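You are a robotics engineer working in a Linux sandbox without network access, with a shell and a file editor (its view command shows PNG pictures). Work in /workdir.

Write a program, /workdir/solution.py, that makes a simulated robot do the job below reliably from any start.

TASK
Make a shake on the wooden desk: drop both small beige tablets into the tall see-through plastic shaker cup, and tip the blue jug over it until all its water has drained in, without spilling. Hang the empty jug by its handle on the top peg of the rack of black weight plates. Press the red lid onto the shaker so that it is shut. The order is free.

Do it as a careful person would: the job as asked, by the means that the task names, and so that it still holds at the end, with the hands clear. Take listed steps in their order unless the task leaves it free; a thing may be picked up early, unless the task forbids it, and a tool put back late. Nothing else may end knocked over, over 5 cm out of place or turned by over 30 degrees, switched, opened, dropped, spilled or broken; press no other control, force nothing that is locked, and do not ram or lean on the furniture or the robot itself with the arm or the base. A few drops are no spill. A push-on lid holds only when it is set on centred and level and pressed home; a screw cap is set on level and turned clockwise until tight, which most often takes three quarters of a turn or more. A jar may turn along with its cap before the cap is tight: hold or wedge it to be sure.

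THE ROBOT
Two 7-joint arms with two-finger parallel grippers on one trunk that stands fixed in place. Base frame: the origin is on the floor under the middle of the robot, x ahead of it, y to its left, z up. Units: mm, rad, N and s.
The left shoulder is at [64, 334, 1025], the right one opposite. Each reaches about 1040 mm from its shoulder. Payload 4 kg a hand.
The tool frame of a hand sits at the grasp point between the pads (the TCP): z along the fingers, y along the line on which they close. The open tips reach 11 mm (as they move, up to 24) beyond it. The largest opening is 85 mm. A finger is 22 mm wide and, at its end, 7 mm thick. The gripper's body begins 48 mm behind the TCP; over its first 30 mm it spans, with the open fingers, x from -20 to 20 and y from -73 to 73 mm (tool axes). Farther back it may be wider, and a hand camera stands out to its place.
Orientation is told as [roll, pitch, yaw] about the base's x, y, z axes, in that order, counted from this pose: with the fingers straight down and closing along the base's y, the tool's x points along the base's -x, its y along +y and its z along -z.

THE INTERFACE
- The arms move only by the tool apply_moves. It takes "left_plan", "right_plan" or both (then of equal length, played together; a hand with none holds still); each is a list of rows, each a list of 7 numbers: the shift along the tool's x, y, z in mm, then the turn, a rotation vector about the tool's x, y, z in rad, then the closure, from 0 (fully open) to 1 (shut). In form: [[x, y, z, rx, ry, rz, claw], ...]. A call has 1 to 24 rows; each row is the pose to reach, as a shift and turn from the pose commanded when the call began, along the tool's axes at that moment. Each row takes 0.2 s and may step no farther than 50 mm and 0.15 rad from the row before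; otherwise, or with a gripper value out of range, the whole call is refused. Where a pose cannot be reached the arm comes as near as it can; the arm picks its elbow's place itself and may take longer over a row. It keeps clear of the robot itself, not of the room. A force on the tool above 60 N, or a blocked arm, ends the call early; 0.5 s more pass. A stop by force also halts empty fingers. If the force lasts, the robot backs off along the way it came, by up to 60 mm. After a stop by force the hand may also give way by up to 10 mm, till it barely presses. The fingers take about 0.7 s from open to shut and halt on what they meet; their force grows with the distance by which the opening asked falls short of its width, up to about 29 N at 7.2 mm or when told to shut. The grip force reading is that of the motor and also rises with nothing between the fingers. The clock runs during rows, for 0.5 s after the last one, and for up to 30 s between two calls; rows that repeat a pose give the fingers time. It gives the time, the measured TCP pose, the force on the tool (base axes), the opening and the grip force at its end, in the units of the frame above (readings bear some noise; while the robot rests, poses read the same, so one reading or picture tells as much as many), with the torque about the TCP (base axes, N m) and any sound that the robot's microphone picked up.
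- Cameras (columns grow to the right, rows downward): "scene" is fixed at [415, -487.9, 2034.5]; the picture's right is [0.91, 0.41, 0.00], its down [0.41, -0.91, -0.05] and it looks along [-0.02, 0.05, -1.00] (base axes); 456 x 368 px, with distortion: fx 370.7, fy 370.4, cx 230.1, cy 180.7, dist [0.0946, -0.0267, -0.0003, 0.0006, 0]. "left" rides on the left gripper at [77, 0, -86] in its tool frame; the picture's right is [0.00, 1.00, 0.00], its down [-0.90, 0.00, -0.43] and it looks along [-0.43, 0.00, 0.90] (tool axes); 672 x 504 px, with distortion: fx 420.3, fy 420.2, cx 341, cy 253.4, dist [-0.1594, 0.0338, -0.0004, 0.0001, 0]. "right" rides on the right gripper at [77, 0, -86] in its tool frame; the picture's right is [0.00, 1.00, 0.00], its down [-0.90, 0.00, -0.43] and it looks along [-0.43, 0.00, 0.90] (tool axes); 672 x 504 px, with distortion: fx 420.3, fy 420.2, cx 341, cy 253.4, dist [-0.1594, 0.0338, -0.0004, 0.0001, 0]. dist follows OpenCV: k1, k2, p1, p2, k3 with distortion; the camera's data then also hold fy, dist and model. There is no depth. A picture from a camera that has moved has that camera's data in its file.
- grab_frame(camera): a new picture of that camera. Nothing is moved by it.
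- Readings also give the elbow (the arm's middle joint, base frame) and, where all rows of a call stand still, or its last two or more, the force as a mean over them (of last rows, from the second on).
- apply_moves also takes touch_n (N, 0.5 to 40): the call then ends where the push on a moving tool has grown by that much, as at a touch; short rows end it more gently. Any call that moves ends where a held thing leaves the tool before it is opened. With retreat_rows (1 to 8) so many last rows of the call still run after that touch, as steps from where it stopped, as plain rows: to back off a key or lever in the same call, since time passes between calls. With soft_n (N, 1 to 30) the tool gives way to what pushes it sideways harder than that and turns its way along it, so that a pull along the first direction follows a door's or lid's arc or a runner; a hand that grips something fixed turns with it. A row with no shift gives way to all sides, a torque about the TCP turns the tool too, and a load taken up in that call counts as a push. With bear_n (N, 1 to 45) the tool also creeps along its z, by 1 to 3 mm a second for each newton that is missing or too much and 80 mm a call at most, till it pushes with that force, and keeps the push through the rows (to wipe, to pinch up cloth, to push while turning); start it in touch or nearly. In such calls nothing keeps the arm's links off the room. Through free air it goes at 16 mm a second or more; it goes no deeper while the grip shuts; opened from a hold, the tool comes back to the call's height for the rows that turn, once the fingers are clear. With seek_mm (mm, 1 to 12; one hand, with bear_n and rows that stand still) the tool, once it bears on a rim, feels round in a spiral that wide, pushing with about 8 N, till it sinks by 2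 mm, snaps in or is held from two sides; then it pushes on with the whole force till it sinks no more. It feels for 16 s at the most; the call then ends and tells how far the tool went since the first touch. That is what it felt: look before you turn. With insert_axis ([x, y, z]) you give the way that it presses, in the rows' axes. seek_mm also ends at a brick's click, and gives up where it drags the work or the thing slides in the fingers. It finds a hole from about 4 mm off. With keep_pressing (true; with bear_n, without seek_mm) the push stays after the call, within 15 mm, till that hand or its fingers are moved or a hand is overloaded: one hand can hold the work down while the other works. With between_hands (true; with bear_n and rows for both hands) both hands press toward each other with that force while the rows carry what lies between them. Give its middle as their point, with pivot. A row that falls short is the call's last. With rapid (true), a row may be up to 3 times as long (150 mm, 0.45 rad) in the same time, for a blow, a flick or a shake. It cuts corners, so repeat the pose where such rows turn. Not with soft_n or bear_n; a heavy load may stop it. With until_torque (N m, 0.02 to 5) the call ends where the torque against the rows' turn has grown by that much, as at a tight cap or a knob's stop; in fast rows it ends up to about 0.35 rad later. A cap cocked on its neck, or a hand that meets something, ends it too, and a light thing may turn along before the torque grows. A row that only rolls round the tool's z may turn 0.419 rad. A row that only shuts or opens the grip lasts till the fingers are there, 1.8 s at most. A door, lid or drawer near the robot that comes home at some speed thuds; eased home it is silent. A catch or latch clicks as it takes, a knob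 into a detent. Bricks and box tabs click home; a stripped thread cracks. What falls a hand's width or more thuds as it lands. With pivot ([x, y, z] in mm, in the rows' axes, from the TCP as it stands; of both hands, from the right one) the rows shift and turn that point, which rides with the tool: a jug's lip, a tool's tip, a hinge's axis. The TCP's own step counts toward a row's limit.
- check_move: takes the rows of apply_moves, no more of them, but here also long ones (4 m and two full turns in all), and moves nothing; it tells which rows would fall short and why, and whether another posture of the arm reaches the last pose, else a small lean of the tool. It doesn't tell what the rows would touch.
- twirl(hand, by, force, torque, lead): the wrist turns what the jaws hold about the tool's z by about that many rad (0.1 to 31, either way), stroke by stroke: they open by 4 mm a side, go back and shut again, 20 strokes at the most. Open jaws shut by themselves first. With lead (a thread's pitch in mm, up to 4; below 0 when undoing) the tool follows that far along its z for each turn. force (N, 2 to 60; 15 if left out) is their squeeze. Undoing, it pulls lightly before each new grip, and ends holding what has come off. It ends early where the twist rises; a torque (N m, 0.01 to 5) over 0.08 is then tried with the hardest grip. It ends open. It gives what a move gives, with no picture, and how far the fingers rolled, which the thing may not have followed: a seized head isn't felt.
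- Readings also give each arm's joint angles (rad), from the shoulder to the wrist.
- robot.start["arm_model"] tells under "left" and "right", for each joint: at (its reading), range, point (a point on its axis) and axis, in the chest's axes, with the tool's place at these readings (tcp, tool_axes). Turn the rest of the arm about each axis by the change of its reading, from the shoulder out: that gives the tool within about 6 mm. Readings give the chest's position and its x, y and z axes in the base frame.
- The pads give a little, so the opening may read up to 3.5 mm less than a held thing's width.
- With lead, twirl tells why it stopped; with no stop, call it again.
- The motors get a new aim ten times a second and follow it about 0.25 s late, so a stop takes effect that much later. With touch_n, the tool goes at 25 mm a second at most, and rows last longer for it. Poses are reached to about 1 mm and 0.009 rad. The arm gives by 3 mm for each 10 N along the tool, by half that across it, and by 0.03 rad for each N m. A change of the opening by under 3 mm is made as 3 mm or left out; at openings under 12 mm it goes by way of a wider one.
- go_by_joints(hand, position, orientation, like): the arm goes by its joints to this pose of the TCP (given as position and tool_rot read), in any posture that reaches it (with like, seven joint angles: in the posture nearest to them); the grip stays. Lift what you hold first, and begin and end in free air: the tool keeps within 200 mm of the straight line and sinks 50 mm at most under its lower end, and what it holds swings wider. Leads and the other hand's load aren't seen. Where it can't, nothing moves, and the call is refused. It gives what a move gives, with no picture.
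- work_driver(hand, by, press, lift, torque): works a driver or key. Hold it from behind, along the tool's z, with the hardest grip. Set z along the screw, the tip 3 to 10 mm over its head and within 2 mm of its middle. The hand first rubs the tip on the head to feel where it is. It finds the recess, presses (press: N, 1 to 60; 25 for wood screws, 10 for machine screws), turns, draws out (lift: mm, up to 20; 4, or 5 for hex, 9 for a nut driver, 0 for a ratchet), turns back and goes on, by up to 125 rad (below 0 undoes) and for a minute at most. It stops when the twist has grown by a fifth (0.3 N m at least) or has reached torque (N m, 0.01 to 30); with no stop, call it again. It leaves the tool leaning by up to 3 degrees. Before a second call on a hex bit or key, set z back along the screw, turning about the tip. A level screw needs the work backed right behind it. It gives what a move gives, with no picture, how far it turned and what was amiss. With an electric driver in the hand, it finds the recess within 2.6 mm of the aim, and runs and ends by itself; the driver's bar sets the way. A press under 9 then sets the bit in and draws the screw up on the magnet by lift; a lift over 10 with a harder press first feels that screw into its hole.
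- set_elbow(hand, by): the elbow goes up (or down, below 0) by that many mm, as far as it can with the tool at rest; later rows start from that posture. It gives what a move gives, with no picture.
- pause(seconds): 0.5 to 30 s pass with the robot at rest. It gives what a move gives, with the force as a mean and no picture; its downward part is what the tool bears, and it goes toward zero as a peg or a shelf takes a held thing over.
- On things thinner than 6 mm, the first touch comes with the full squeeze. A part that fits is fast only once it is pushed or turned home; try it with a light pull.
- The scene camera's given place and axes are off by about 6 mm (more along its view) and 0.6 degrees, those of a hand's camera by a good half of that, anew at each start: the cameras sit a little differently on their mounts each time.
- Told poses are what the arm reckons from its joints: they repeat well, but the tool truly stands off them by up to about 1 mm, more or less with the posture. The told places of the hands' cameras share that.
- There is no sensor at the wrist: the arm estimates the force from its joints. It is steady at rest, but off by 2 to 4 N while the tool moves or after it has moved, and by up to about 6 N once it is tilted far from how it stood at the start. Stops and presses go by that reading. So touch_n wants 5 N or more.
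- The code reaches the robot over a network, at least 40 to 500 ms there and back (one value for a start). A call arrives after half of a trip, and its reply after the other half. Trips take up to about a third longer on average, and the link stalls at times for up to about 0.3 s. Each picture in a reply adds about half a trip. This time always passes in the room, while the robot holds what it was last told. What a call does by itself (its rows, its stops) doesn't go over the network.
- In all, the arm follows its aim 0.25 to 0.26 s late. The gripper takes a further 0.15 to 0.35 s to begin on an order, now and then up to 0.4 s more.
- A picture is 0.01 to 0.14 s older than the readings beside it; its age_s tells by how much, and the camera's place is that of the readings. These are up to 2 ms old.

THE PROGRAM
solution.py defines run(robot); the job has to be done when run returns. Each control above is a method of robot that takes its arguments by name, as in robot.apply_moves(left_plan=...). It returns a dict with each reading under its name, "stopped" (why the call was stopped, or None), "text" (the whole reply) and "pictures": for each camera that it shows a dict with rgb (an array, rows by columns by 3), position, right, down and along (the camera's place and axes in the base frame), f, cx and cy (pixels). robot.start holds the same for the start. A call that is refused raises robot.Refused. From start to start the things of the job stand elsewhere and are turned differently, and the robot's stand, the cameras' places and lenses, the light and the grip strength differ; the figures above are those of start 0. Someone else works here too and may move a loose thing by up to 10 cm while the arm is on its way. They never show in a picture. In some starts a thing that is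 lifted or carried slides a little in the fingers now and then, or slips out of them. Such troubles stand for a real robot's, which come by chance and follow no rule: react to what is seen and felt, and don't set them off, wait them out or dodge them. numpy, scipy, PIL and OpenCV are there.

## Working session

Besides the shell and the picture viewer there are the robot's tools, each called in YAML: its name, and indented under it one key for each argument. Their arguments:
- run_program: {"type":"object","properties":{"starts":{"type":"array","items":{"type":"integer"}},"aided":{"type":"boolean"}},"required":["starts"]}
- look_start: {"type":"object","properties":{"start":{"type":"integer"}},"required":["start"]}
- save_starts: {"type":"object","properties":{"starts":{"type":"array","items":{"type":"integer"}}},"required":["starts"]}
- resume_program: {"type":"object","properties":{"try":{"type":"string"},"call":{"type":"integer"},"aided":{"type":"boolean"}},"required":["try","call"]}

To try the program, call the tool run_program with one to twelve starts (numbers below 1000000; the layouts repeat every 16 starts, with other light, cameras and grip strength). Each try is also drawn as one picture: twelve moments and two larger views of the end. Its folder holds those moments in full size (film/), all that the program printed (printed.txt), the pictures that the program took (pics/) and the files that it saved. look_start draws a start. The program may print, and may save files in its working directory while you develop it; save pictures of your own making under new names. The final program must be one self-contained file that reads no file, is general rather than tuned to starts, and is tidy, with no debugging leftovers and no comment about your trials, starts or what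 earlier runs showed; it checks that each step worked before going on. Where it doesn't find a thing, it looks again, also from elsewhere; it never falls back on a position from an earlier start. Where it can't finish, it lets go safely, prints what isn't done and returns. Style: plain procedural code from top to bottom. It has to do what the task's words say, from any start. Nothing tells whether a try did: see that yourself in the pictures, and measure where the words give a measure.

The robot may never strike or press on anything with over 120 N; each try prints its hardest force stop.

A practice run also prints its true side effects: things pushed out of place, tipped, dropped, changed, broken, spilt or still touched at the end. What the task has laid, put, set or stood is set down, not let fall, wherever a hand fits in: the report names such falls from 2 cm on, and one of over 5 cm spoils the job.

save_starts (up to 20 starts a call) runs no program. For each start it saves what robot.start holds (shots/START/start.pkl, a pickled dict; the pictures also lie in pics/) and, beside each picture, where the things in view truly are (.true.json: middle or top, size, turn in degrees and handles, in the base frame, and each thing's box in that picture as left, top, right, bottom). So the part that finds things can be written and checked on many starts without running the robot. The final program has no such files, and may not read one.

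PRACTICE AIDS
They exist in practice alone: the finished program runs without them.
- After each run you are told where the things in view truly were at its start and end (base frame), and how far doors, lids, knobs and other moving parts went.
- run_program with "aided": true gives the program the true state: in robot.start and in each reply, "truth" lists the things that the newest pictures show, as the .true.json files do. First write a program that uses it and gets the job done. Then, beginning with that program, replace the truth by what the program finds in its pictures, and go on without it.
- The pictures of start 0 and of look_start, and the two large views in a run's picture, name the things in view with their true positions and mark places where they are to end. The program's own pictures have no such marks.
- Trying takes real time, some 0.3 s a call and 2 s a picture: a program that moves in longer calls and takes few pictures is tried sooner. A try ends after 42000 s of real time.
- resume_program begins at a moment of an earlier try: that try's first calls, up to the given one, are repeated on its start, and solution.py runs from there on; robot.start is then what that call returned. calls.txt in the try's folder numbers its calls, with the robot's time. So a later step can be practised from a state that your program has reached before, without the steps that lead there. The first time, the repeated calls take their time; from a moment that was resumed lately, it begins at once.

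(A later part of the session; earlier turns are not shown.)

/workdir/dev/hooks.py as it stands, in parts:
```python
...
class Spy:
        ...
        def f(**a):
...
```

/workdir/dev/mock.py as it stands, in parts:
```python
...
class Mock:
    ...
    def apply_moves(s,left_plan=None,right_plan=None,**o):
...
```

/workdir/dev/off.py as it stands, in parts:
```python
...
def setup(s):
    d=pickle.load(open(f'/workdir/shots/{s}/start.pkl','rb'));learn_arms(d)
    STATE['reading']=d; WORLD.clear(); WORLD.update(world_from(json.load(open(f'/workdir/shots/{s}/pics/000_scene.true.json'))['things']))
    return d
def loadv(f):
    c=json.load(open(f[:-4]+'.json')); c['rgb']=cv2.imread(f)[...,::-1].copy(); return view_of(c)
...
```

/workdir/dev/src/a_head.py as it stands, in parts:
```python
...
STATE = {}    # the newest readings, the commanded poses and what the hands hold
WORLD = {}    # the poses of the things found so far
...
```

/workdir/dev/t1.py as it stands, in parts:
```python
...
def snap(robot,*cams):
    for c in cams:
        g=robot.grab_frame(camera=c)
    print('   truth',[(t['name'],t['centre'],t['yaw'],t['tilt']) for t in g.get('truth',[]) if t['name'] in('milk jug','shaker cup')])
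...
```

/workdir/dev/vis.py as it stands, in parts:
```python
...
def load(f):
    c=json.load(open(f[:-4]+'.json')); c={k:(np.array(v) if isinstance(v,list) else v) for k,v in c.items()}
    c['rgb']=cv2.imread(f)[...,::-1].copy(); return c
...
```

```bash
cd /workdir && cat dev/hooks.py dev/mock.py dev/off.py dev/sheet.py; ls runs/008_start0 runs/008_start0/pics runs/008_start13/pics | head -150
```

```text
# ======== development hooks (not part of the program)
import pickle,time,re,traceback
np.set_printoptions(precision=1,suppress=True,linewidth=220)
DEBUG=True
SNAP={}
class Spy:
    def __init__(s,r): s.r=r; s.n=0; s.start=r.start; s.Refused=r.Refused; s.truth={}; s.t=0; s.see(r.start)
    def see(s,g):
        for i,t in enumerate(g.get('truth') or []):
            s.truth.setdefault(t['name'],[])
        if g.get('truth'):
            s.last=g['truth']
    def __getattr__(s,k):
        def f(**a):
            s.n+=1
            try: g=getattr(s.r,k)(**a)
            except s.Refused as e:
                print(f'#{s.n} {k} REFUSED {e}'); raise
            s.see(g); s.t=g.get('time_s',s.t)
            h=a.get('hand') or ('left' if 'left_plan' in a else 'right' if 'right_plan' in a else None)
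            heard=' '.join(l.strip() for l in g['text'].split('\n') if 'heard' in l)
            if k=='apply_moves' or g.get('stopped') or heard:
                h=h or 'right'; q=np.array(g[h+'_joint angles'])
                print(f"#{s.n} {s.t:.1f} {k[:5]} {h[0]} rows{len(a.get(h+'_plan',[]))} {'touch' if 'touch_n' in a else ''} desk{carried(inverse(WORLD['desk']),[g[h+'_position']])[0]} op{g[h+'_opening']} F{np.array(g[h+'_force'])} slack{joint_slack(h,q):.2f} gap{arm_gap(h,q,leg(),np.array(g[other_of(h)+'_joint angles'])):.0f}",g.get('stopped') or '',heard)
                if 'bear_n' in a: print(g['text'])
            return g
        return f
SPY=[None]
def truth_poses():
    W={'tablet':[]}
    for t in getattr(SPY[0],'__dict__',{}).get('last',[]):
        if t['name']=='shaker cup': W['cup']=t
        if t['name']=='milk jug': W['jug']=t
        if t['name']=='whey tablet': W['tablet'].append(t)
    return W
def hook(n,after=None,before=None):
    f=globals()[n]
    def g(*a,**k):
        b=before(*a,**k) if before else None
        r=f(*a,**k)
        if after: after(r,b,*a,**k)
        return r
    globals()[n]=g
def _look(v,b,robot,cam):
    SNAP[SPY[0].n]=dict(cam=cam,world=dict(WORLD),held=dict(STATE['held']),standing=set(STATE['standing']),done=set(STATE['done']),pose=v['pose'],tool=v.get('tool'),covers=v['covers'],offset=dict(STATE['offset']),opening=opening_now(cam) if cam in HANDS else 0,truth=truth_poses(),aim=dict(STATE['aim']),closure=dict(STATE['closure']),mount=STATE['mount'])
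    pickle.dump(SNAP,open('snap.pkl','wb'))
    T=truth_poses(); j=T.get('jug')
    print(f'#{SPY[0].n} look {cam}',STATE['offset'].get(cam),('jug',j['centre'],j['yaw'],j['tilt']) if j and 'jug' not in STATE['standing'] else '')
def _refresh(r,old,v):
    T=truth_poses(); o=[]
    for n in sorted(r):
        p=WORLD[n]; e=''
        if n=='cup' and n in T: e=spot(p)[:2]-T[n]['centre'][:2]
        if n=='jug' and n in T: e=np.append(carried(p,[(18.5,0,0)])[0,:2]-T[n]['centre'][:2],wrap(heading(p)-T[n]['yaw']*DEG)/DEG)
        if n in TABLETS and T['tablet']: e=min((spot(p)[:2]-t['centre'][:2] for t in T['tablet']),key=np.linalg.norm)
        o.append(f"{n} {spot(inverse(WORLD['desk'])@p)[:2]} err{e} moved{apart(p,old[n]) if n in old else -1:.1f}")
    print('    seen:',' | '.join(o))
def _grip(g,old,v):
    d=inverse(g)@old; print('    grip change (tool axes)',spot(d),rotvec_of(d)/DEG,'tilt %.1f'%tilt_of(v['hand']))
def _fit(r,b,views,kind,guess,*a,**k):
    if 'pivot' in k or kind in('peg','plates'): print('      fit',kind,'%.2f'%r[1],spot(inverse(guess)@r[0]))
def desc(g):
    z=-g[:3,2]; return '%d/%d'%(round(np.arctan2(g[0,1],-g[1,1])/DEG+180)%360,round(np.arccos(min(z[2],1))/DEG))
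hook('look',_look); hook('refresh',_refresh,lambda v:dict(WORLD)); hook('measure_grip',_grip,lambda v:STATE['held'][v['hand']][1]); hook('fit',_fit)
hook('begin',None,lambda robot,p:print('  begin',p['hand'],desc(p['grip']),'cost %.1f'%p['cost']))
hook('bring',lambda p,b,*a:print('  brought',a[-1],'cost %.1f'%p['cost'],p['index']))
for _n in ('survey','drop_tablet','pour','hang','close_shaker','recover','set_down','tip','take','withdraw'):
    hook(_n,None,lambda *a,_n=_n:print('=====' if _n in('survey','drop_tablet','pour','hang','close_shaker','recover') else '  --',_n,[x for x in a if isinstance(x,str)],'t=%.0f'%SPY[0].t))
_run=run
def run(robot):
    SPY[0]=Spy(robot); SNAP.clear(); t=time.process_time()
    try: _run(SPY[0])
    except Exception: traceback.print_exc(); print(traceback.format_exc())
    print('END',sorted(STATE['done']),'t=%.0f'%SPY[0].t,'calls',SPY[0].n,'pics',len(SNAP),'cpu %.0f'%(time.process_time()-t))
"""Kinematic dry run with perfect vision: python3 dev/mock.py starts... [-p seed]"""
exec(open('/workdir/dev/off.py').read())
TRUE={}; LOG=[]
class Mock:
    class Refused(Exception): pass
    def __init__(s,d):
        s.start=d; s.r={k:v for k,v in d.items() if k!='pictures'}; s.t=0; s.mingap=99
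    def put(s,h,q):
        T=forward(h,q)[0]; s.r=dict(s.r); s.r[h+'_joint angles']=q; s.r[h+'_position']=spot(T); s.r[h+'_tool_rot']=Rotation.from_matrix((T@DOWN)[:3,:3]).as_euler('xyz'); s.r['stopped']=None
    def go_by_joints(s,hand,position,orientation,like):
        s.t+=1.2+np.abs(np.array(like)-s.r[hand+'_joint angles']).max()*1.5; s.put(hand,np.array(like)); return s.r
    def pause(s,seconds): s.t+=seconds; return s.r
    def apply_moves(s,left_plan=None,right_plan=None,**o):
        h='left' if left_plan else 'right'; rows=np.array(left_plan or right_plan); assert len(rows)<=24
        st=np.diff(np.vstack([np.zeros(6),rows[:,:6]]),axis=0); assert np.linalg.norm(st[:,:3],axis=1).max()<50 and np.linalg.norm(st[:,3:],axis=1).max()<.15,st
        q=np.array(s.r[h+'_joint angles']); A=STATE['aim'][h]; s.t+=0.2*len(rows)+0.8; stop=None
        for r in rows:
            T=A@pose_of(r[:3],r[3:6]); q2,sh=track(h,q,T)
            if sh>3 or joint_slack(h,q2)<0: stop='short'; break
            q=q2
            if h in STATE['held'] and 'touch_n' in o:
                n,g=STATE['held'][h]; P=T@inverse(g)
                if P[2,3]<779 or (n=='lid' and P[2,3]<780+LID_SEAT and apart(P,TRUE['cup'])<160) or (n=='jug' and apart(P,WORLD['rack'])<150 and carried(P,[JUG_HOLE])[0,2]<PEG_HEIGHT-6): stop='touch'; break
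        s.put(h,q); s.r['stopped']=stop; op=85*(1-rows[-1,6])
        if op<5: op=WIDTHS[kind_of(min([n for n in TRUE if n not in('desk','rack','cup')],key=lambda n:apart(TRUE[n],T)) if h not in STATE['held'] else STATE['held'][h][0])][0]
        s.r[h+'_opening']=op
        if h in STATE['held']: TRUE[STATE['held'][h][0]]=T@inverse(STATE['held'][h][1])
        return s.r
def look(robot,h): robot.t+=.4; return dict(hand=h,tool=tool_now(h),pose=tool_now(h)@CAM)
def refresh(v):
    for n in STATE['standing']: WORLD[n]=level(raised(TRUE[n],780-TRUE[n][2,3]))
    return set(STATE['standing'])
def measure_grip(v): return STATE['held'][v['hand']][1]
def refit_rack(v): pass
def in_place(v,n): return True
def survey(robot):
    WORLD['desk'],WORLD['rack']=TRUE['desk'],TRUE['rack']
    look_at(robot, carried(WORLD["rack"], [(70, 0, 0)])[0], 260, 50, toward=heading(WORLD["rack"]) + np.pi)
    [look_at(robot, carried(WORLD["desk"], [(x, -100, 50)])[0], 370) for x in (-200, -480)]
    refresh(None)
def desc(g):
    z=-g[:3,2]; return '%d/%d'%(round(np.arctan2(g[0,1],-g[1,1])/DEG+180)%360,round(np.arccos(min(z[2],1))/DEG))
def wrapf(n,after):
    f=globals()[n]
    def g(*a,**k):
        t=time.time(); r=f(*a,**k); LOG.append(after(a,r)+'(%.0fs)'%(time.time()-t)*(time.time()-t>8)); return r
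    globals()[n]=g
wrapf('take',lambda a,r:f"{a[1][0]}{r['hand'][0].upper()}{desc(r['grip'])}:{r['cost']:.1f}")
wrapf('bring',lambda a,r:f">{a[-1].split()[-1]}:{r['cost']:.1f}")
wrapf('set_down',lambda a,r:'set%s'%spot(inverse(WORLD['desk'])@a[2])[:2].round().astype(int))
wrapf('tip',lambda a,r:'tip%.0f'%r)
def truth_of(s,seed=None):
    d=setup(s); W=dict(WORLD); a,b=W.pop('tablets'); W['tablet 1'],W['tablet 2']=a,b
    for n in ('cup','lid',*TABLETS): W[n]=shift(*spot(W[n]))@turn('z',heading(W['desk']))
    if seed:
        rng=np.random.default_rng(seed*100+s); WORLD.clear(); WORLD.update(W)
        for n in ('jug','cup','lid',*TABLETS):
            for _ in range(50):
                P=shift(*rng.uniform(-70,70,2),0)@W[n]@turn('z',rng.uniform(-3.14,3.14)*(n=='jug'))
                B=LOAD_BALLS.get(kind_of(n),np.array([(0,0,37,37.)]))
                if gap(carried(P,B[:,:3]),B[:,3],solids([n,'desk']))>15 and (inverse(W['desk'])@P)[1,3]<-30 and (inverse(W['desk'])@P)[0,3]<-20: W[n]=WORLD[n]=P; break
    return d,W
if __name__=='__main__':
    a=sys.argv[1:]; seed=None
    if '-p' in a: seed=int(a[-1]); a=a[:-2]
    for s in map(int,a):
        d,W=truth_of(s,seed); TRUE.clear(); TRUE.update(W); LOG.clear(); R=Mock(d); t=time.time()
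        try: run(R)
        except Trouble as e: LOG.append('FAIL '+str(e))
        print(s,len(STATE['done']),'sim %.0f cpu %.0f'%(R.t,time.time()-t),' '.join(LOG),flush=True)
import pickle,json,sys,time,glob
for f in sorted(glob.glob('/workdir/dev/src/*.py')): exec(compile(open(f).read(),f,'exec'))
np.set_printoptions(precision=2,suppress=True,linewidth=180)
def world_from(things):
    W={}
    peg=[x for x in things if 'peg' in x['name']][0]
    F=shift(*peg['top'])@turn('z',(peg['yaw']+90)*DEG)
    W['desk']=F@shift(190,-518,-352); W['rack']=F@shift(-75,0,-12.5)
    W['lid']=W['desk']@shift(-557,-221,0);W['tablets']=[]
    for t in things:
        if t['name']=='shaker cup': W['cup']=shift(*t['centre'][:2],780)
        if t['name']=='milk jug': W['jug']=shift(*t['centre'][:2],780)@turn('z',t['yaw']*DEG)@shift(-18.5,0,0)
        if t['name']=='whey tablet': W['tablets'].append(shift(*t['centre'][:2],780))
    return W
def setup(s):
    d=pickle.load(open(f'/workdir/shots/{s}/start.pkl','rb'));learn_arms(d)
    STATE['reading']=d; WORLD.clear(); WORLD.update(world_from(json.load(open(f'/workdir/shots/{s}/pics/000_scene.true.json'))['things']))
    return d
def loadv(f):
    c=json.load(open(f[:-4]+'.json')); c['rgb']=cv2.imread(f)[...,::-1].copy(); return view_of(c)
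CAM=np.eye(4); CAM[:3,:3]=np.transpose([[0,1,0],[-0.9,0,-0.43],[-0.43,0,0.9]]); CAM[:3,3]=[77,0,-86]
def draw(v,items,crop=None,k=1,gain=1):
    im=np.clip(np.nan_to_num(v['rgb'])*gain,0,255)[...,::-1].astype(np.uint8)
    x0,y0,x1,y1=crop or (0,0,im.shape[1],im.shape[0])
    M=np.array([[k,0,-k*x0],[0,k,-k*y0]],float)
    im=cv2.warpAffine(im,M,(int((x1-x0)*k),int((y1-y0)*k)),flags=cv2.INTER_CUBIC)
    for pts,col in items:
        for p in (pixels(v,pts) if len(pts) else []):
            u,w=int(round((p[0]-x0)*k)),int(round((p[1]-y0)*k))
            if 0<=u<im.shape[1] and 0<=w<im.shape[0]: im[w:w+2,u:u+2]=col
    return im
def tile(ims,cols,out='/tmp/a.png'):
    H=max(i.shape[0] for i in ims);W=max(i.shape[1] for i in ims)
    ims=[np.pad(i,((0,H-i.shape[0]),(0,W-i.shape[1]),(0,0))) for i in ims]
    while len(ims)%cols: ims.append(ims[0]*0)
    cv2.imwrite(out,np.vstack([np.hstack(ims[i:i+cols]) for i in range(0,len(ims),cols)]))
def placed(pose,pieces): return [carried(pose,p) for p in pieces]
MOUNT={}
for _h in HANDS:
    _d=setup(0); MOUNT[_h]=inverse(tool_now(_h))@view_of(_d['pictures'][_h])['pose']
def runviews(run,h,opens=None,cal=None):
    V={}
    for f in sorted(glob.glob(f'/workdir/runs/{run}/pics/*_{h}.png')):
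        v=loadv(f); v['told']=v['pose']; v['tool']=v['pose']@inverse(MOUNT[h]); V[int(f.split('/')[-1].split('_')[0])]=v
    off,share=camera_offset([V[k] for k in (cal or V)]); print('offset',off,share)
    for k,v in V.items():
        v['pose']=v['tool']@shift(*off)@inverse(v['tool'])@v['told']
        o=(opens or {}).get(k,85); v['covers']=placed(v['tool'],pad_pieces(o)+link_pieces(o))
    return V
def allviews(run,things=None):
    """all pictures of a run, calibrated, in order; WORLD from truth"""
    s=int(run.split('start')[1]); d=setup(s%16); V={}
    for h in HANDS:
        fs=sorted(glob.glob(f'/workdir/runs/{run}/pics/*_{h}.png')); vs=[]
        for f in fs:
            v=loadv(f); v['told']=v['pose']; v['tool']=v['pose']@inverse(MOUNT[h]); v['hand']=h; V[int(f.split('/')[-1].split('_')[0]),h]=v; vs.append(v)
        off,share=camera_offset(vs[:4])
        for v in vs:
            v['pose']=shift(*(v['tool'][:3,:3]@off))@v['told']; v['covers']=placed(v['tool'],pad_pieces(85)+link_pieces(85))
    for f in sorted(glob.glob(f'/workdir/runs/{run}/pics/*_scene.png')): V[int(f.split('/')[-1].split('_')[0]),'scene']=loadv(f)
    return dict(sorted(V.items()))
SURVEY=[f'007_start{s}' for s in (16,18,20,21,22,25,27,28)]
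import sys,cv2,numpy as np,glob,os
def sheet(files,out,cols=3,scale=1.0):
    ims=[]
    for f in files:
        i=cv2.imread(f); 
        c=np.zeros((504,672,3),np.uint8); 
        if i.shape[:2]!=(504,672): 
            k=min(504/i.shape[0],672/i.shape[1]); i=cv2.resize(i,None,fx=k,fy=k,interpolation=cv2.INTER_CUBIC)[:504,:672]
        c[:i.shape[0],:i.shape[1]]=i
        cv2.putText(c,os.path.basename(f)[:-4],(5,22),0,0.7,(0,255,255),2)
        ims.append(cv2.resize(c,None,fx=scale,fy=scale,interpolation=cv2.INTER_AREA))
    while len(ims)%cols: ims.append(ims[0]*0)
    cv2.imwrite(out,np.vstack([np.hstack(ims[i:i+cols]) for i in range(0,len(ims),cols)]))
if __name__=='__main__':
    sheet(sys.argv[4:],sys.argv[1],int(sys.argv[2]),float(sys.argv[3]))
runs/008_start0:
calls.txt
film
film.png
pics
printed.txt
snap.pkl
solution.py

runs/008_start0/pics:
000_left.json
000_left.png
000_right.json
000_right.png
000_scene.json
000_scene.png
004_left.json
004_left.png
011_right.json
011_right.png
014_right.json
014_right.png
016_right.json
016_right.png
019_right.json
019_right.png
021_right.json
021_right.png
025_right.json
025_right.png
032_right.json
032_right.png
037_right.json
037_right.png
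042_right.json
042_right.png
046_right.json
046_right.png
052_right.json
052_right.png
057_right.json
057_right.png
062_right.json
062_right.png
066_right.json
066_right.png
069_right.json
069_right.png
073_right.json
073_right.png
074_right.json
074_right.png
077_right.json
077_right.png
079_right.json
079_right.png
082_right.json
082_right.png
084_right.json
084_right.png
087_right.json
087_right.png
093_right.json
093_right.png
100_right.json
100_right.png
104_right.json
104_right.png
108_right.json
108_right.png
111_right.json
111_right.png
114_right.json
114_right.png
118_right.json
118_right.png
119_right.json
119_right.png
122_right.json
122_right.png
124_right.json
124_right.png
126_right.json
126_right.png
128_right.json
128_right.png
130_right.json
130_right.png
133_right.json
133_right.png
135_right.json
135_right.png
137_right.json
137_right.png
141_right.json
141_right.png
144_right.json
144_right.png
148_right.json
148_right.png
154_right.json
154_right.png
158_right.json
158_right.png
161_right.json
161_right.png
164_right.json
164_right.png
170_right.json
170_right.png
172_right.json
172_right.png
175_right.json
175_right.png
177_right.json
177_right.png
180_right.json
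180_right.png
184_right.json
184_right.png
187_right.json
187_right.png
190_right.json
190_right.png
192_right.json
192_right.png
193_right.json
193_right.png
195_right.json
195_right.png
198_right.json
198_right.png
200_right.json
200_right.png
202_right.json
202_right.png
209_right.json
209_right.png
212_right.json
212_right.png
214_right.json
214_right.png
217_right.json
217_right.png
219_right.json
219_right.png
225_right.json
225_right.png
227_right.json
227_right.png
```

```bash
cd /workdir && head -90 runs/008_start0/printed.txt | cut -c1-230; head -40 runs/008_start0/calls.txt | cut -c1-250
```

```text
===== survey [] t=0
  begin left 0/180 cost 1.4
#3 look left [-3.9  1.1  0.2] 
  begin right 0/180 cost 1.3
#8 look right [ 9.   4.9 -9.3] 
  begin right 0/180 cost 0.3
#10 look right [ 9.   4.9 -9.3] 
      fit plates 0.81 [11.5  0.4  0. ]
      [0.76, 0.6, 0.57, 0.56, 0.55]
      [0.46]
      []
      [0.81, 0.76, 0.23]
    seen: tablet 1 [-150.9  -64.9] err[ 1.1 -1.9] moved-1.0 | tablet 2 [-425.2  -52.5] err[-5.2 -1.5] moved-1.0
      [1.37, 0.5, 0.43, 0.41, 0.35]
      [0.52, 0.19]
      [0.6, 0.14]
      [0.78, 0.63, 0.47]
    seen: cup [-524.9  -57.3] err[-4.9 -4.3] moved-1.0 | tablet 1 [-144.1  -65.6] err[ 7.9 -2.6] moved6.8 | tablet 2 [-420.8  -53.8] err[-0.8 -2.8] moved4.6
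  begin right 0/180 cost 0.3
#12 look right [ 9.   4.9 -9.3] 
      [1.47, 0.59, 0.53, 0.51, 0.42]
      [0.66, 0.15]
      [0.38]
      [0.8, 0.56, 0.31]
    seen: cup [-524.7  -48.5] err[-4.7  4.5] moved8.8 | jug [-308.9  -94.4] err[-1.8  1.7 -2. ] moved-1.0 | tablet 1 [-148.   -61.4] err[4.  1.6] moved5.7 | tablet 2 [-424.6  -48.7] err[-4.6  2.3] moved6.4
  begin right 0/180 cost 0.6
#14 look right [ 9.   4.9 -9.3] 
      [0.5, 0.45, 0.44, 0.34, 0.29]
      [0.52]
      [0.79]
      [0.81, 0.63, 0.22, 0.21]
    seen: lid [-578.1 -225.5] err moved-1.0 | tablet 1 [-154.   -64.6] err[-2.  -1.6] moved6.8 | tablet 2 [-428.6  -52.9] err[-8.6 -1.9] moved5.8
===== drop_tablet ['tablet 1'] t=40
  -- take ['tablet 1'] t=40
  begin right 105/15 cost 1.8
#16 look right [-0.5  0.2  1.4] 
      []
      [0.54]
      []
      [0.64, 0.33, 0.24]
    seen: tablet 1 [-151.5  -60.2] err[0.5 2.8] moved5.0
#17 44.8 apply r rows4  desk[-158.2  -36.3  108.6] op50.5 F[-0.6 -1.1 -1.5] slack0.78 gap80  
#18 49.0 apply r rows14 touch desk[-152.2  -57.2   27. ] op50.0 F[-0.7  0.2 -0.4] slack0.79 gap80  
#19 look right [-0.5  0.2  1.4] 
#20 50.5 apply r rows2  desk[-152.3  -57.2   27.2] op25.7 F[-1.1  0.4  0.3] slack0.79 gap80  
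#21 52.8 apply r rows9  desk[-157.7  -35.6  108.9] op25.1 F[ 2.   0.5 -2.3] slack0.78 gap80  
#22 56.8 apply r rows16  desk[-297.1  -40.7  228.5] op25.1 F[ 1.4 -1.6 -1.1] slack0.68 gap80  
#23 60.6 apply r rows16  desk[-526.9  -49.1  227.9] op25.1 F[ 2.4  0.2 -0.1] slack0.81 gap80  
  brought the shaker cost 2.3 15
#24 look right [-0.5  0.2  1.4] 
      [1.12, 0.43, 0.43, 0.41, 0.4]
      []
      [0.91]
      [0.32]
    seen: cup [-518.8  -53.6] err[ 1.2 -0.6] moved7.8 | lid [-565.5 -221.2] err moved13.2
#25 63.8 apply r rows9 touch desk[-520.7  -54.3  182.6] op25.1 F[ 0.  -0.1 -1.1] slack0.90 gap80  
#26 65.4 apply r rows2  desk[-520.7  -54.3  182.6] op50.0 F[-0.1 -0.1 -0.8] slack0.90 gap80  heard: thud
#27 67.2 apply r rows6  desk[-520.9  -54.1  228.1] op50.0 F[ 0.4 -0.6  0.1] slack0.80 gap80  
#28 look right [-0.5  0.2  1.4] 
===== drop_tablet ['tablet 2'] t=67
  -- take ['tablet 2'] t=67
  begin right 135/0 cost 3.8
#31 75.5 apply r rows2  desk[-428.5  -52.9  110.2] op85.3 F[ 2.5 -1.7 -1.5] slack1.00 gap80  
#32 look right [ 0.8  0.8 -0.1] 
      [0.76, 0.48]
      [0.03]
      []
      [0.71, 0.4, 0.2]
    seen: tablet 2 [-420.2  -51. ] err[-0.2  0. ] moved8.6
#33 77.5 apply r rows4  desk[-420.6  -50.8  110.6] op50.5 F[-0.3 -0.2  0. ] slack0.99 gap80  
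#34 81.7 apply r rows14 touch desk[-420.4  -51.2   25.6] op50.5 F[-1.   0.2  1.2] slack0.93 gap80  
#35 look right [ 0.8  0.8 -0.1] 
#36 83.3 apply r rows2  desk[-420.3  -51.3   26.1] op26.5 F[-1.   0.2  1.6] slack0.93 gap80  
#37 85.7 apply r rows9  desk[-420.3  -50.9  110.6] op26.5 F[ 0.3 -0.4 -0.2] slack0.99 gap80  
#38 89.0 apply r rows13  desk[-519.4  -53.7  237.1] op26.5 F[ 1.8 -0.3  0.8] slack0.76 gap80  
  brought the shaker cost 1.4 121
#39 look right [ 0.8  0.8 -0.1] 
      [1.24, 0.51, 0.48, 0.44, 0.41]
      [0.1]
      [0.74, 0.04]
    seen: cup [-520.   -53.5] err[ 0.  -0.5] moved1.1 | lid [-567.6 -218. ] err moved3.7
#40 91.9 apply r rows8 touch desk[-520.   -53.9  191.2] op26.5 F[-1.4  0.4  1. ] slack0.89 gap80  
#41 93.5 apply r rows2  desk[-519.9  -53.8  191.3] op50.5 F[-1.3  0.4  1. ] slack0.89 gap80  heard: thud
#42 95.2 apply r rows6  desk[-520.2  -53.5  236.6] op50.5 F[ 0.5 -2.1 -3.4] slack0.76 gap80  
#43 look right [ 0.8  0.8 -0.1] 
===== pour [] t=95
  -- take ['jug'] t=95
  begin right 0/30 cost 1.3
#46 102.9 apply r rows2  desk[-341.7  -66.2  162.4] op85.3 F[ 2.8 -0.8 -1.3] slack0.69 gap80  
#47 look right [ 0.8  0.8 -0. ] 
1 10.5 s go_by_joints
2 12.6 s go_by_joints
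3 12.7 s grab_frame
4 17.5 s go_by_joints
5 22.0 s go_by_joints
6 24.3 s go_by_joints
7 26.6 s go_by_joints
8 26.6 s grab_frame
9 31.1 s go_by_joints
10 31.1 s grab_frame
11 35.7 s go_by_joints
12 35.7 s grab_frame
13 39.5 s go_by_joints
14 39.6 s grab_frame
15 42.9 s go_by_joints
16 42.9 s grab_frame
17 44.8 s apply_moves
18 49.0 s apply_moves
19 49.1 s grab_frame
20 50.5 s apply_moves
21 52.8 s apply_moves
22 56.8 s apply_moves
23 60.6 s apply_moves
24 60.6 s grab_frame
25 63.8 s apply_moves
26 65.4 s apply_moves
27 67.2 s apply_moves
28 67.2 s grab_frame
29 71.6 s go_by_joints
30 73.9 s go_by_joints
31 75.5 s apply_moves
32 75.5 s grab_frame
33 77.5 s apply_moves
34 81.7 s apply_moves
35 81.7 s grab_frame
36 83.3 s apply_moves
37 85.7 s apply_moves
38 89.0 s apply_moves
39 89.0 s grab_frame
40 91.9 s apply_moves
```

```bash
cd /workdir && P=runs/008_start0/pics; python3 dev/sheet.py /tmp/a.png 3 0.7 $P/016_right.png $P/019_right.png $P/021_right.png $P/025_right.png $P/032_right.png $P/037_right.png $P/042_right.png $P/046_right.png $P/052_right.png
```

```text
(no output)
```

View /tmp/a.png

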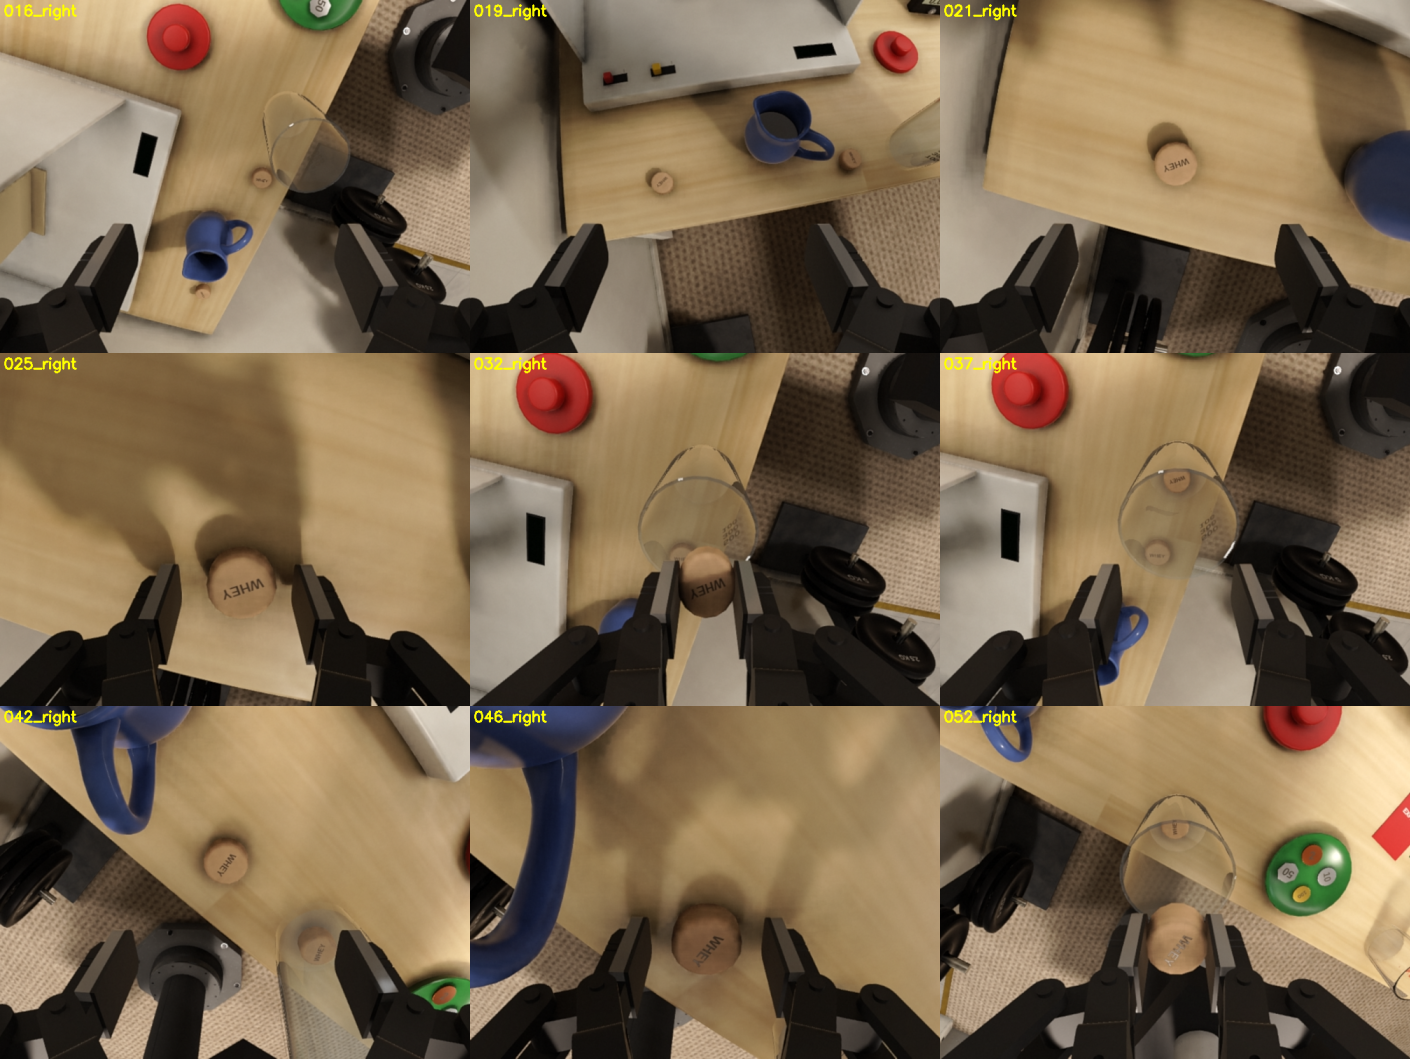

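```bash
cd /workdir && grep -v '^      \[' runs/008_start13/printed.txt | head -70 | cut -c1-200; ls runs/008_start13/pics/*.png | head -30 | xargs -n1 basename | tr '\n' ' '; tail -30 runs/008_start13/printed.txt | cut -c1-300
```

```text
===== survey [] t=0
  begin left 0/180 cost 1.2
#4 look left [ 4.1 -2.5 -3.5] 
  begin left 0/180 cost 0.4
#6 look left [ 4.1 -2.5 -3.5] 
  begin left 0/180 cost 0.1
#8 look left [ 4.1 -2.5 -3.5] 
      fit plates 0.89 [ 8.6 -1.6  0. ]
    seen: jug [-313.1  -84.9] err[-2.3  1.1  0.2] moved-1.0 | tablet 1 [-61.3 -78.7] err[-4.7 -0. ] moved-1.0 | tablet 2 [-410.2  -25.2] err[-1.6  1.7] moved-1.0
    seen: cup [-517.2  -80.2] err[-2.6  1.2] moved-1.0 | jug [-312.3  -86.4] err[-0.8  0.3 -0.5] moved1.6 | lid [-558.4 -218.6] err moved-1.0 | tablet 2 [-411.4  -25.2] err[-2.5  0.8] moved1.2
===== drop_tablet ['tablet 1'] t=23
  -- take ['tablet 1'] t=23
  begin left 135/60 cost 4.1
#11 look left [ 4.1 -2.5 -3.5] 
    seen: tablet 1 [-58.8 -81.2] err[-1.2  0. ] moved3.6
#12 34.2 apply l rows4  desk[-118.1  -22.    65.6] op50.4 F[-0.4 -1.   0.8] slack0.89 gap80  
#13 38.8 apply l rows14 touch desk[-66.1 -73.8  21.9] op50.4 F[-0.2 -2.3  1.2] slack0.52 gap80  
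#14 look left [ 4.1 -2.5 -3.5] 
#15 40.9 apply l rows2  desk[-66.2 -74.   23.1] op18.5 F[-0.2 -2.2  1.7] slack0.52 gap80  
#16 42.4 apply l rows2  desk[-66.4 -74.   22.7] op49.7 F[ 0.7 -2.6  0.8] slack0.52 gap80  
#17 45.5 apply l rows12  desk[-118.1  -22.    65.5] op49.7 F[ 0.4 -1.2 -0.4] slack0.88 gap80  
#18 look left [ 4.1 -2.5 -3.5] 
    seen: tablet 1 [-67.2 -73.5] err[-13.5  -0.4] moved11.4
  begin left 135/60 cost 3.8
#20 49.2 apply l rows2  desk[-127.   -14.2   65.4] op85.0 F[ 1.2 -1.3  0.3] slack0.92 gap80  
#21 look left [ 4.1 -2.5 -3.5] 
    seen: tablet 1 [-67.6 -73.6] err[-13.8  -0.8] moved0.5
#22 52.3 apply l rows4  desk[-127.1  -14.2   65.5] op50.4 F[ 1.2 -1.3  0.2] slack0.92 gap80  
#23 56.7 apply l rows14 touch desk[-74.9 -65.8  21.6] op50.4 F[-1.  -1.5  0.9] slack0.62 gap80  
#24 look left [ 4.1 -2.5 -3.5] 
#25 58.8 apply l rows2  desk[-75.4 -66.3  22.4] op16.8 F[-0.8 -1.6  1.2] slack0.62 gap80  
#26 60.5 apply l rows2  desk[-75.4 -66.3  22.4] op50.4 F[-0.8 -1.6  0.9] slack0.62 gap80  
#27 63.6 apply l rows12  desk[-127.2  -14.7   64.9] op50.4 F[-0.1 -1.3  0.9] slack0.92 gap80  
#28 look left [ 4.1 -2.5 -3.5] 
    seen: tablet 1 [-68.1 -73.7] err[-14.1  -0.2] moved0.5
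  begin left 135/60 cost 3.8
#30 67.0 apply l rows2  desk[-127.2  -14.8   65.1] op85.0 F[-0.2 -1.5  1.5] slack0.92 gap80  
#31 look left [ 4.1 -2.5 -3.4] 
    seen: tablet 1 [-68.  -73.7] err[-14.   -0.1] moved0.1
#32 70.0 apply l rows4  desk[-127.2  -14.8   65.1] op50.4 F[-0.1 -1.3  1.5] slack0.92 gap80  
#33 74.3 apply l rows14 touch desk[-75.5 -66.2  22.1] op50.4 F[-0.3 -1.8  0.8] slack0.62 gap80  
#34 look left [ 4.1 -2.5 -3.4] 
#35 76.4 apply l rows2  desk[-75.8 -66.3  23. ] op16.8 F[-0.6 -1.8  0.9] slack0.62 gap80  
#36 77.9 apply l rows2  desk[-75.6 -66.3  23. ] op50.4 F[-0.5 -2.   0.7] slack0.62 gap80  
#37 81.3 apply l rows12  desk[-127.8  -15.    64.9] op50.4 F[ 0.2 -1.4 -0.4] slack0.91 gap80  
#38 look left [ 4.1 -2.5 -3.4] 
    seen: tablet 1 [-60.1 -82.5] err[-2.2 -0.8] moved11.8
  begin left 120/60 cost 4.0
#41 88.5 apply l rows2  desk[-102.3   -9.7   65.2] op85.0 F[-0.7 -0.7 -0.9] slack0.77 gap80  
#42 look left [ 4.1 -2.5 -3.4] 
    seen: 
  -- withdraw ['left'] t=88
#43 92.7 apply l rows12  desk[-121.7   23.5  187.8] op85.0 F[-0.2 -1.8  0.1] slack1.03 gap80  
  begin left 0/180 cost 0.9
#45 look left [ 4.1 -2.5 -3.5] 
    seen: cup [-516.5  -80. ] err[-2.2  1.8] moved0.8 | jug [-312.3  -85.7] err[-1.2  0.8 -0.3] moved0.6 | lid [-558.  -218.2] err moved0.6 | tablet 2 [-411.2  -25.2] err[-2.3  0.9] moved0.2
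  begin left 0/180 cost 0.1
#47 look left [ 4.2 -2.5 -3.5] 
    seen: cup [-515.4  -78.9] err[-2.2  3.4] moved1.6 | jug [-313.1  -85.1] err[-2.2  0.9 -0. ] moved1.0 | lid [-558.5 -218.2] err moved0.5 | tablet 1 [-65.  -72.6] err[-12.6   2.8] moved-1.0 | tablet
  begin left 135/60 cost 3.9
#49 look left [ 4.2 -2.5 -3.6] 
    seen: tablet 1 [-68.7 -73.8] err[-14.4  -0.7] moved3.9
#50 106.0 apply l rows4  desk[-128.3  -14.1   65.1] op50.4 F[ 0.8 -2.3 -0.5] slack0.68 gap80  
#51 110.3 apply l rows14 touch desk[-75.8 -66.2  22.5] op50.4 F[-0.3 -0.7 -0.1] slack0.56 gap80  
#52 look left [ 4.2 -2.5 -3.6] 
#53 112.4 apply l rows2  desk[-76.3 -66.6  22.5] op16.8 F[-0.2 -0.4  0.2] slack0.56 gap80  
#54 114.2 apply l rows2  desk[-76.3 -66.6  22.6] op50.4 F[-0.4 -0.6  0.4] slack0.56 gap80  
#55 117.3 apply l rows12  desk[-128.3  -14.1   65.1] op50.4 F[ 0.2 -0.5 -0.6] slack0.69 gap80  
#56 look left [ 4.2 -2.5 -3.6] 
    seen: tablet 1 [-69.  -74.7] err[-14.   -0.6] moved1.0
000_left.png 000_right.png 000_scene.png 006_left.png 009_left.png 011_left.png 015_left.png 019_left.png 024_left.png 028_left.png 032_left.png 037_left.png 040_left.png 044_left.png 049_left.png 055_left.png 059_left.png 062_left.png 064_left.png 068_left.png 073_left.png 078_left.png 082_left.png 086_left.png 091_left.png 095_left.png 099_left.png 102_left.png 106_left.png 110_left.png       []
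      [0.08]
      []
      [0.6]
    seen: tablet 2 [-400.8  -33. ] err[2.5 2.8] moved0.8
  begin right 180/15 cost 3.2
#714 1638.8 apply r rows2  desk[-426.   -32.7  108.9] op85.0 F[ 3.2  1.6 -1.7] slack1.13 gap80  
#715 look right [ 0.2 -2.   3.7] 
      [0.66]
      [0.05]
      []
      [0.57]
    seen: tablet 2 [-402.4  -33.9] err[2. 1.] moved1.8
#716 1642.0 apply r rows4  desk[-427.2  -33.4  108.5] op50.4 F[ 2.8  1.4 -1.8] slack1.13 gap80  
#717 1646.3 apply r rows14 touch desk[-405.4  -33.3   26.1] op50.4 F[ 1.4 -0.4 -1.9] slack1.22 gap80  
#718 look right [ 0.2 -2.   3.7] 
#719 1648.5 apply r rows2  desk[-405.3  -33.5   26.9] op19.2 F[ 1.3 -0.2 -1.7] slack1.22 gap80  
#720 1650.0 apply r rows2  desk[-405.3  -33.5   26.9] op50.4 F[ 1.1 -0.2 -2. ] slack1.22 gap80  
#721 1653.1 apply r rows12  desk[-427.4  -34.1  109.1] op50.8 F[ 2.5 -0.9 -3. ] slack1.14 gap80  
#722 look right [ 0.2 -2.   3.7] 
      []
      [0.07]
      []
      [0.59]
    seen: tablet 2 [-402.6  -34.9] err[1.6 0.2] moved1.1
tablet 2: the tablet 2 could not be gripped
===== recover [] t=1653
  -- withdraw ['right'] t=1653
#723 1657.8 apply r rows16  desk[-450.9  -33.6  295.4] op50.8 F[ 2.7  0.  -2.9] slack0.66 gap80  
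END ['pour'] t=1663 calls 725 pics 232 cpu 158
```

```bash
cd /workdir && cat >> dev/off.py <<'E'
def snaps(run):
    """call number -> (view, snapshot); sets up the start"""
    s=int(run.split('start')[1]); setup(s%16)
    S=pickle.load(open(f'/workdir/runs/{run}/snap.pkl','rb'))
    fs=sorted([f for f in glob.glob(f'/workdir/runs/{run}/pics/*.png') if not f.split('/')[-1].startswith('000')],key=lambda f:int(f.split('/')[-1].split('_')[0]))
    assert len(fs)==len(S),(len(fs),len(S))
    return {k:(f,S[k]) for k,f in zip(sorted(S),fs)}
def snapview(f,s):
    v=loadv(f); v['told']=v['pose']; v.update(pose=s['pose'],tool=s['tool'],covers=s['covers'],hand=s['cam'])
    WORLD.clear(); WORLD.update(s['world']); STATE.update(held=dict(s['held']),standing=set(s['standing']),done=set(s['done']),offset=dict(s['offset']),mount=s['mount'],aim=dict(s['aim']))
    return v
E
cat > dev/pics.py <<'E'
"""python3 dev/pics.py run cols scale calls..."""
import sys,glob,pickle,cv2,numpy as np
run=sys.argv[1]; S=pickle.load(open(f'/workdir/runs/{run}/snap.pkl','rb'))
fs=sorted([f for f in glob.glob(f'/workdir/runs/{run}/pics/*.png') if not f.split('/')[-1].startswith('000')],key=lambda f:int(f.split('/')[-1].split('_')[0]))
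F=dict(zip(sorted(S),fs[len(fs)-len(S):])); cols=int(sys.argv[2]); k=float(sys.argv[3]); ims=[]
for n in map(int,sys.argv[4:]):
    i=cv2.imread(F[n]); c=np.zeros((504,672,3),np.uint8); c[:i.shape[0],:i.shape[1]]=i
    cv2.putText(c,f'#{n}',(5,25),0,0.9,(0,255,255),2); ims.append(cv2.resize(c,None,fx=k,fy=k,interpolation=cv2.INTER_AREA))
while len(ims)%cols: ims.append(ims[0]*0)
cv2.imwrite('/tmp/a.png',np.vstack([np.hstack(ims[i:i+cols]) for i in range(0,len(ims),cols)]))
E
python3 dev/pics.py 008_start13 3 0.7 11 14 18 24 42 718
```

```text
(no output)
```

View /tmp/a.png

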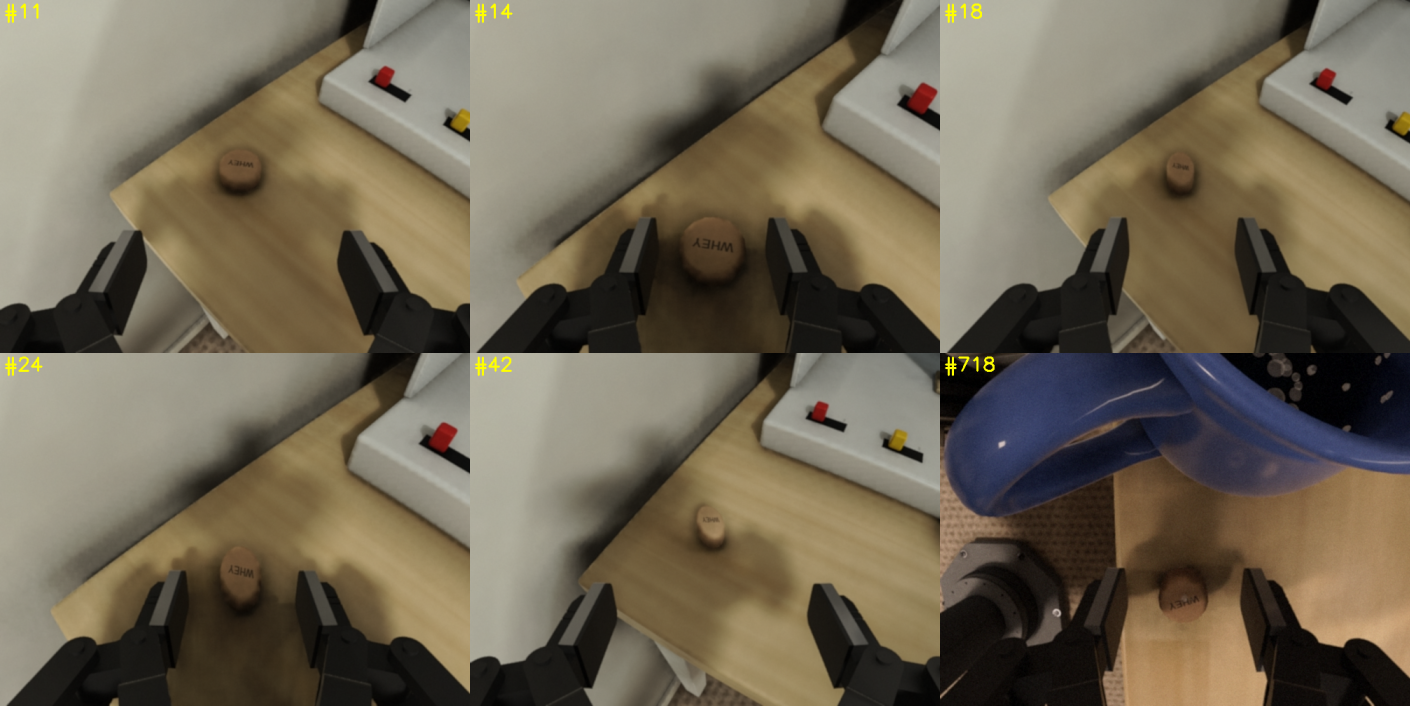

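```bash
cd /workdir && cp solution.py /tmp/solution_008.py && cat > solution.py <<'E'
import numpy as np
def run(robot):
    h='left'
    def mv(z,op,n=2):
        g=robot.apply_moves(**{h+'_plan':[[0,0,z*(i+1)/n,0,0,0,1-op/85] for i in range(n)]})
        return g
    def tab():
        g=robot.grab_frame(camera=h)
        return [(t['centre'],t.get('size')) for t in g['truth'] if 'tablet' in t['name']]
    print(robot.start['text'])
    print(tab())
    for op in (31,30,29.5,29,28.5,28,27.5):
        g=mv(0,36); a=(g[h+'_opening'],g[h+'_grip_force'])
        g=mv(0,op); b=(g[h+'_opening'],g[h+'_grip_force'])
        g=mv(-15,op,3); c=(g[h+'_opening'],g[h+'_grip_force'],g['stopped'])
        t=tab()
        g=mv(15,op,3)
        print(op,a,b,c,t)
    mv(0,50); mv(-40,50); print(tab())
E
```

```text
(no output)
```

resume_program:
  try: "008_start13"
  call: 14
  aided: true

```text
start 13: the program ran to its end; ended at 87 s after 39 calls; force stops 0; side effects: none; picture: runs/009_start13/film.png
truly, at the start (base frame, mm): whey tablet middle [695.0, -175.0, 788.0], turned 155.0 degrees; shaker top [659.0, -289.0, 788.0], turned -22.0 degrees; whey tablet middle [983.0, 35.0, 788.0], turned 80.0 degrees; milk jug middle [825.0, -150.0, 830.0], turned -6.0 degrees; shaker cup middle [659.0, -289.0, 855.0], turned -22.0 degrees; plate tree top peg top [463.0, 364.0, 1132.0], turned -45.0 degrees; weight plate middle [493.0, 394.0, 1117.0], turned -45.0 degrees; weight plate middle [511.0, 412.0, 1117.0], turned -45.0 degrees; weight plate middle [487.0, 387.0, 897.0], turned -45.0 degrees
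truly, at the end (base frame, mm): whey tablet middle [695.0, -175.0, 788.0], turned 155.0 degrees; shaker top [659.0, -289.0, 788.0], turned -22.0 degrees; whey tablet middle [972.0, 36.0, 788.0], turned 78.0 degrees; milk jug middle [825.0, -150.0, 830.0], turned -6.0 degrees; shaker cup middle [659.0, -289.0, 855.0], turned -22.0 degrees; plate tree top peg top [463.0, 364.0, 1132.0], turned -45.0 degrees; spray booth fan switch middle [1059.0, -86.0, 818.0], slid to 0.0 (shut 0.0, open 16.0); primer can middle [290.0, -644.0, 851.0], turned 45.0 degrees; brush glass middle [403.0, -516.0, 822.0], turned 45.0 degrees
truly, parts that move: spray booth lamp switch slides from 0 (shut) to 16 (open) mm: 0 at the start, 0 to 0 on the way, 0 at the end; spray booth fan switch slides from 0 (shut) to 16 (open) mm: 0 at the start, 0 to 0 on the way, 0 at the end
taken
[([695.0, -175.0, 788.0], [30.0, 30.0, 16.0]), ([983.0, 35.0, 788.0], [30.0, 30.0, 16.0])]
31 (36.4, 0.0) (31.1, 0.1) (31.1, 0.1, None) [([695.0, -175.0, 788.0], [30.0, 30.0, 16.0]), ([983.0, 35.0, 788.0], [30.0, 30.0, 16.0])]
30 (36.4, 0.1) (30.4, 0.1) (30.4, 0.1, None) [([695.0, -175.0, 788.0], [30.0, 30.0, 16.0]), ([982.0, 35.0, 788.0], [30.0, 30.0, 16.0])]
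29.5 (36.4, 0.1) (29.7, 0.1) (29.7, 0.1, None) [([695.0, -175.0, 788.0], [30.0, 30.0, 16.0]), ([969.0, 35.0, 796.0], [30.0, 30.0, 16.0])]
29 (36.4, 0.0) (29.7, 0.2) (29.7, 0.4, None) [([695.0, -175.0, 788.0], [30.0, 30.0, 16.0]), ([970.0, 35.0, 795.0], [30.0, 30.0, 16.0])]
28.5 (36.4, 0.1) (28.7, 1.2) (28.7, 0.3, None) [([695.0, -175.0, 788.0], [30.0, 30.0, 16.0]), ([960.0, 36.0, 794.0], [30.0, 30.0, 16.0])]
28 (35.7, 0.2) (28.3, 2.2) (28.3, 2.4, None) [([695.0, -175.0, 788.0], [30.0, 30.0, 16.0]), ([959.0, 36.0, 796.0], [30.0, 30.0, 16.0])]
27.5 (36.4, 0.0) (28.3, 2.8) (28.3, 3.1, None) [([695.0, -175.0, 788.0], [30.0, 30.0, 16.0]), ([959.0, 35.0, 795.0], [30.0, 30.0, 16.0])]
[([695.0, -175.0, 788.0], [30.0, 30.0, 16.0]), ([972.0, 36.0, 788.0], [30.0, 30.0, 16.0])]
```

```bash
cd /workdir && sed -i "s/h='left'/h='right'/; s/(31,30,29.5,29,28.5,28,27.5)/(29,28.5,28,27.5,27,26.5)/; s/    print(robot.start\['text'\])//" solution.py
```

```text
(no output)
```

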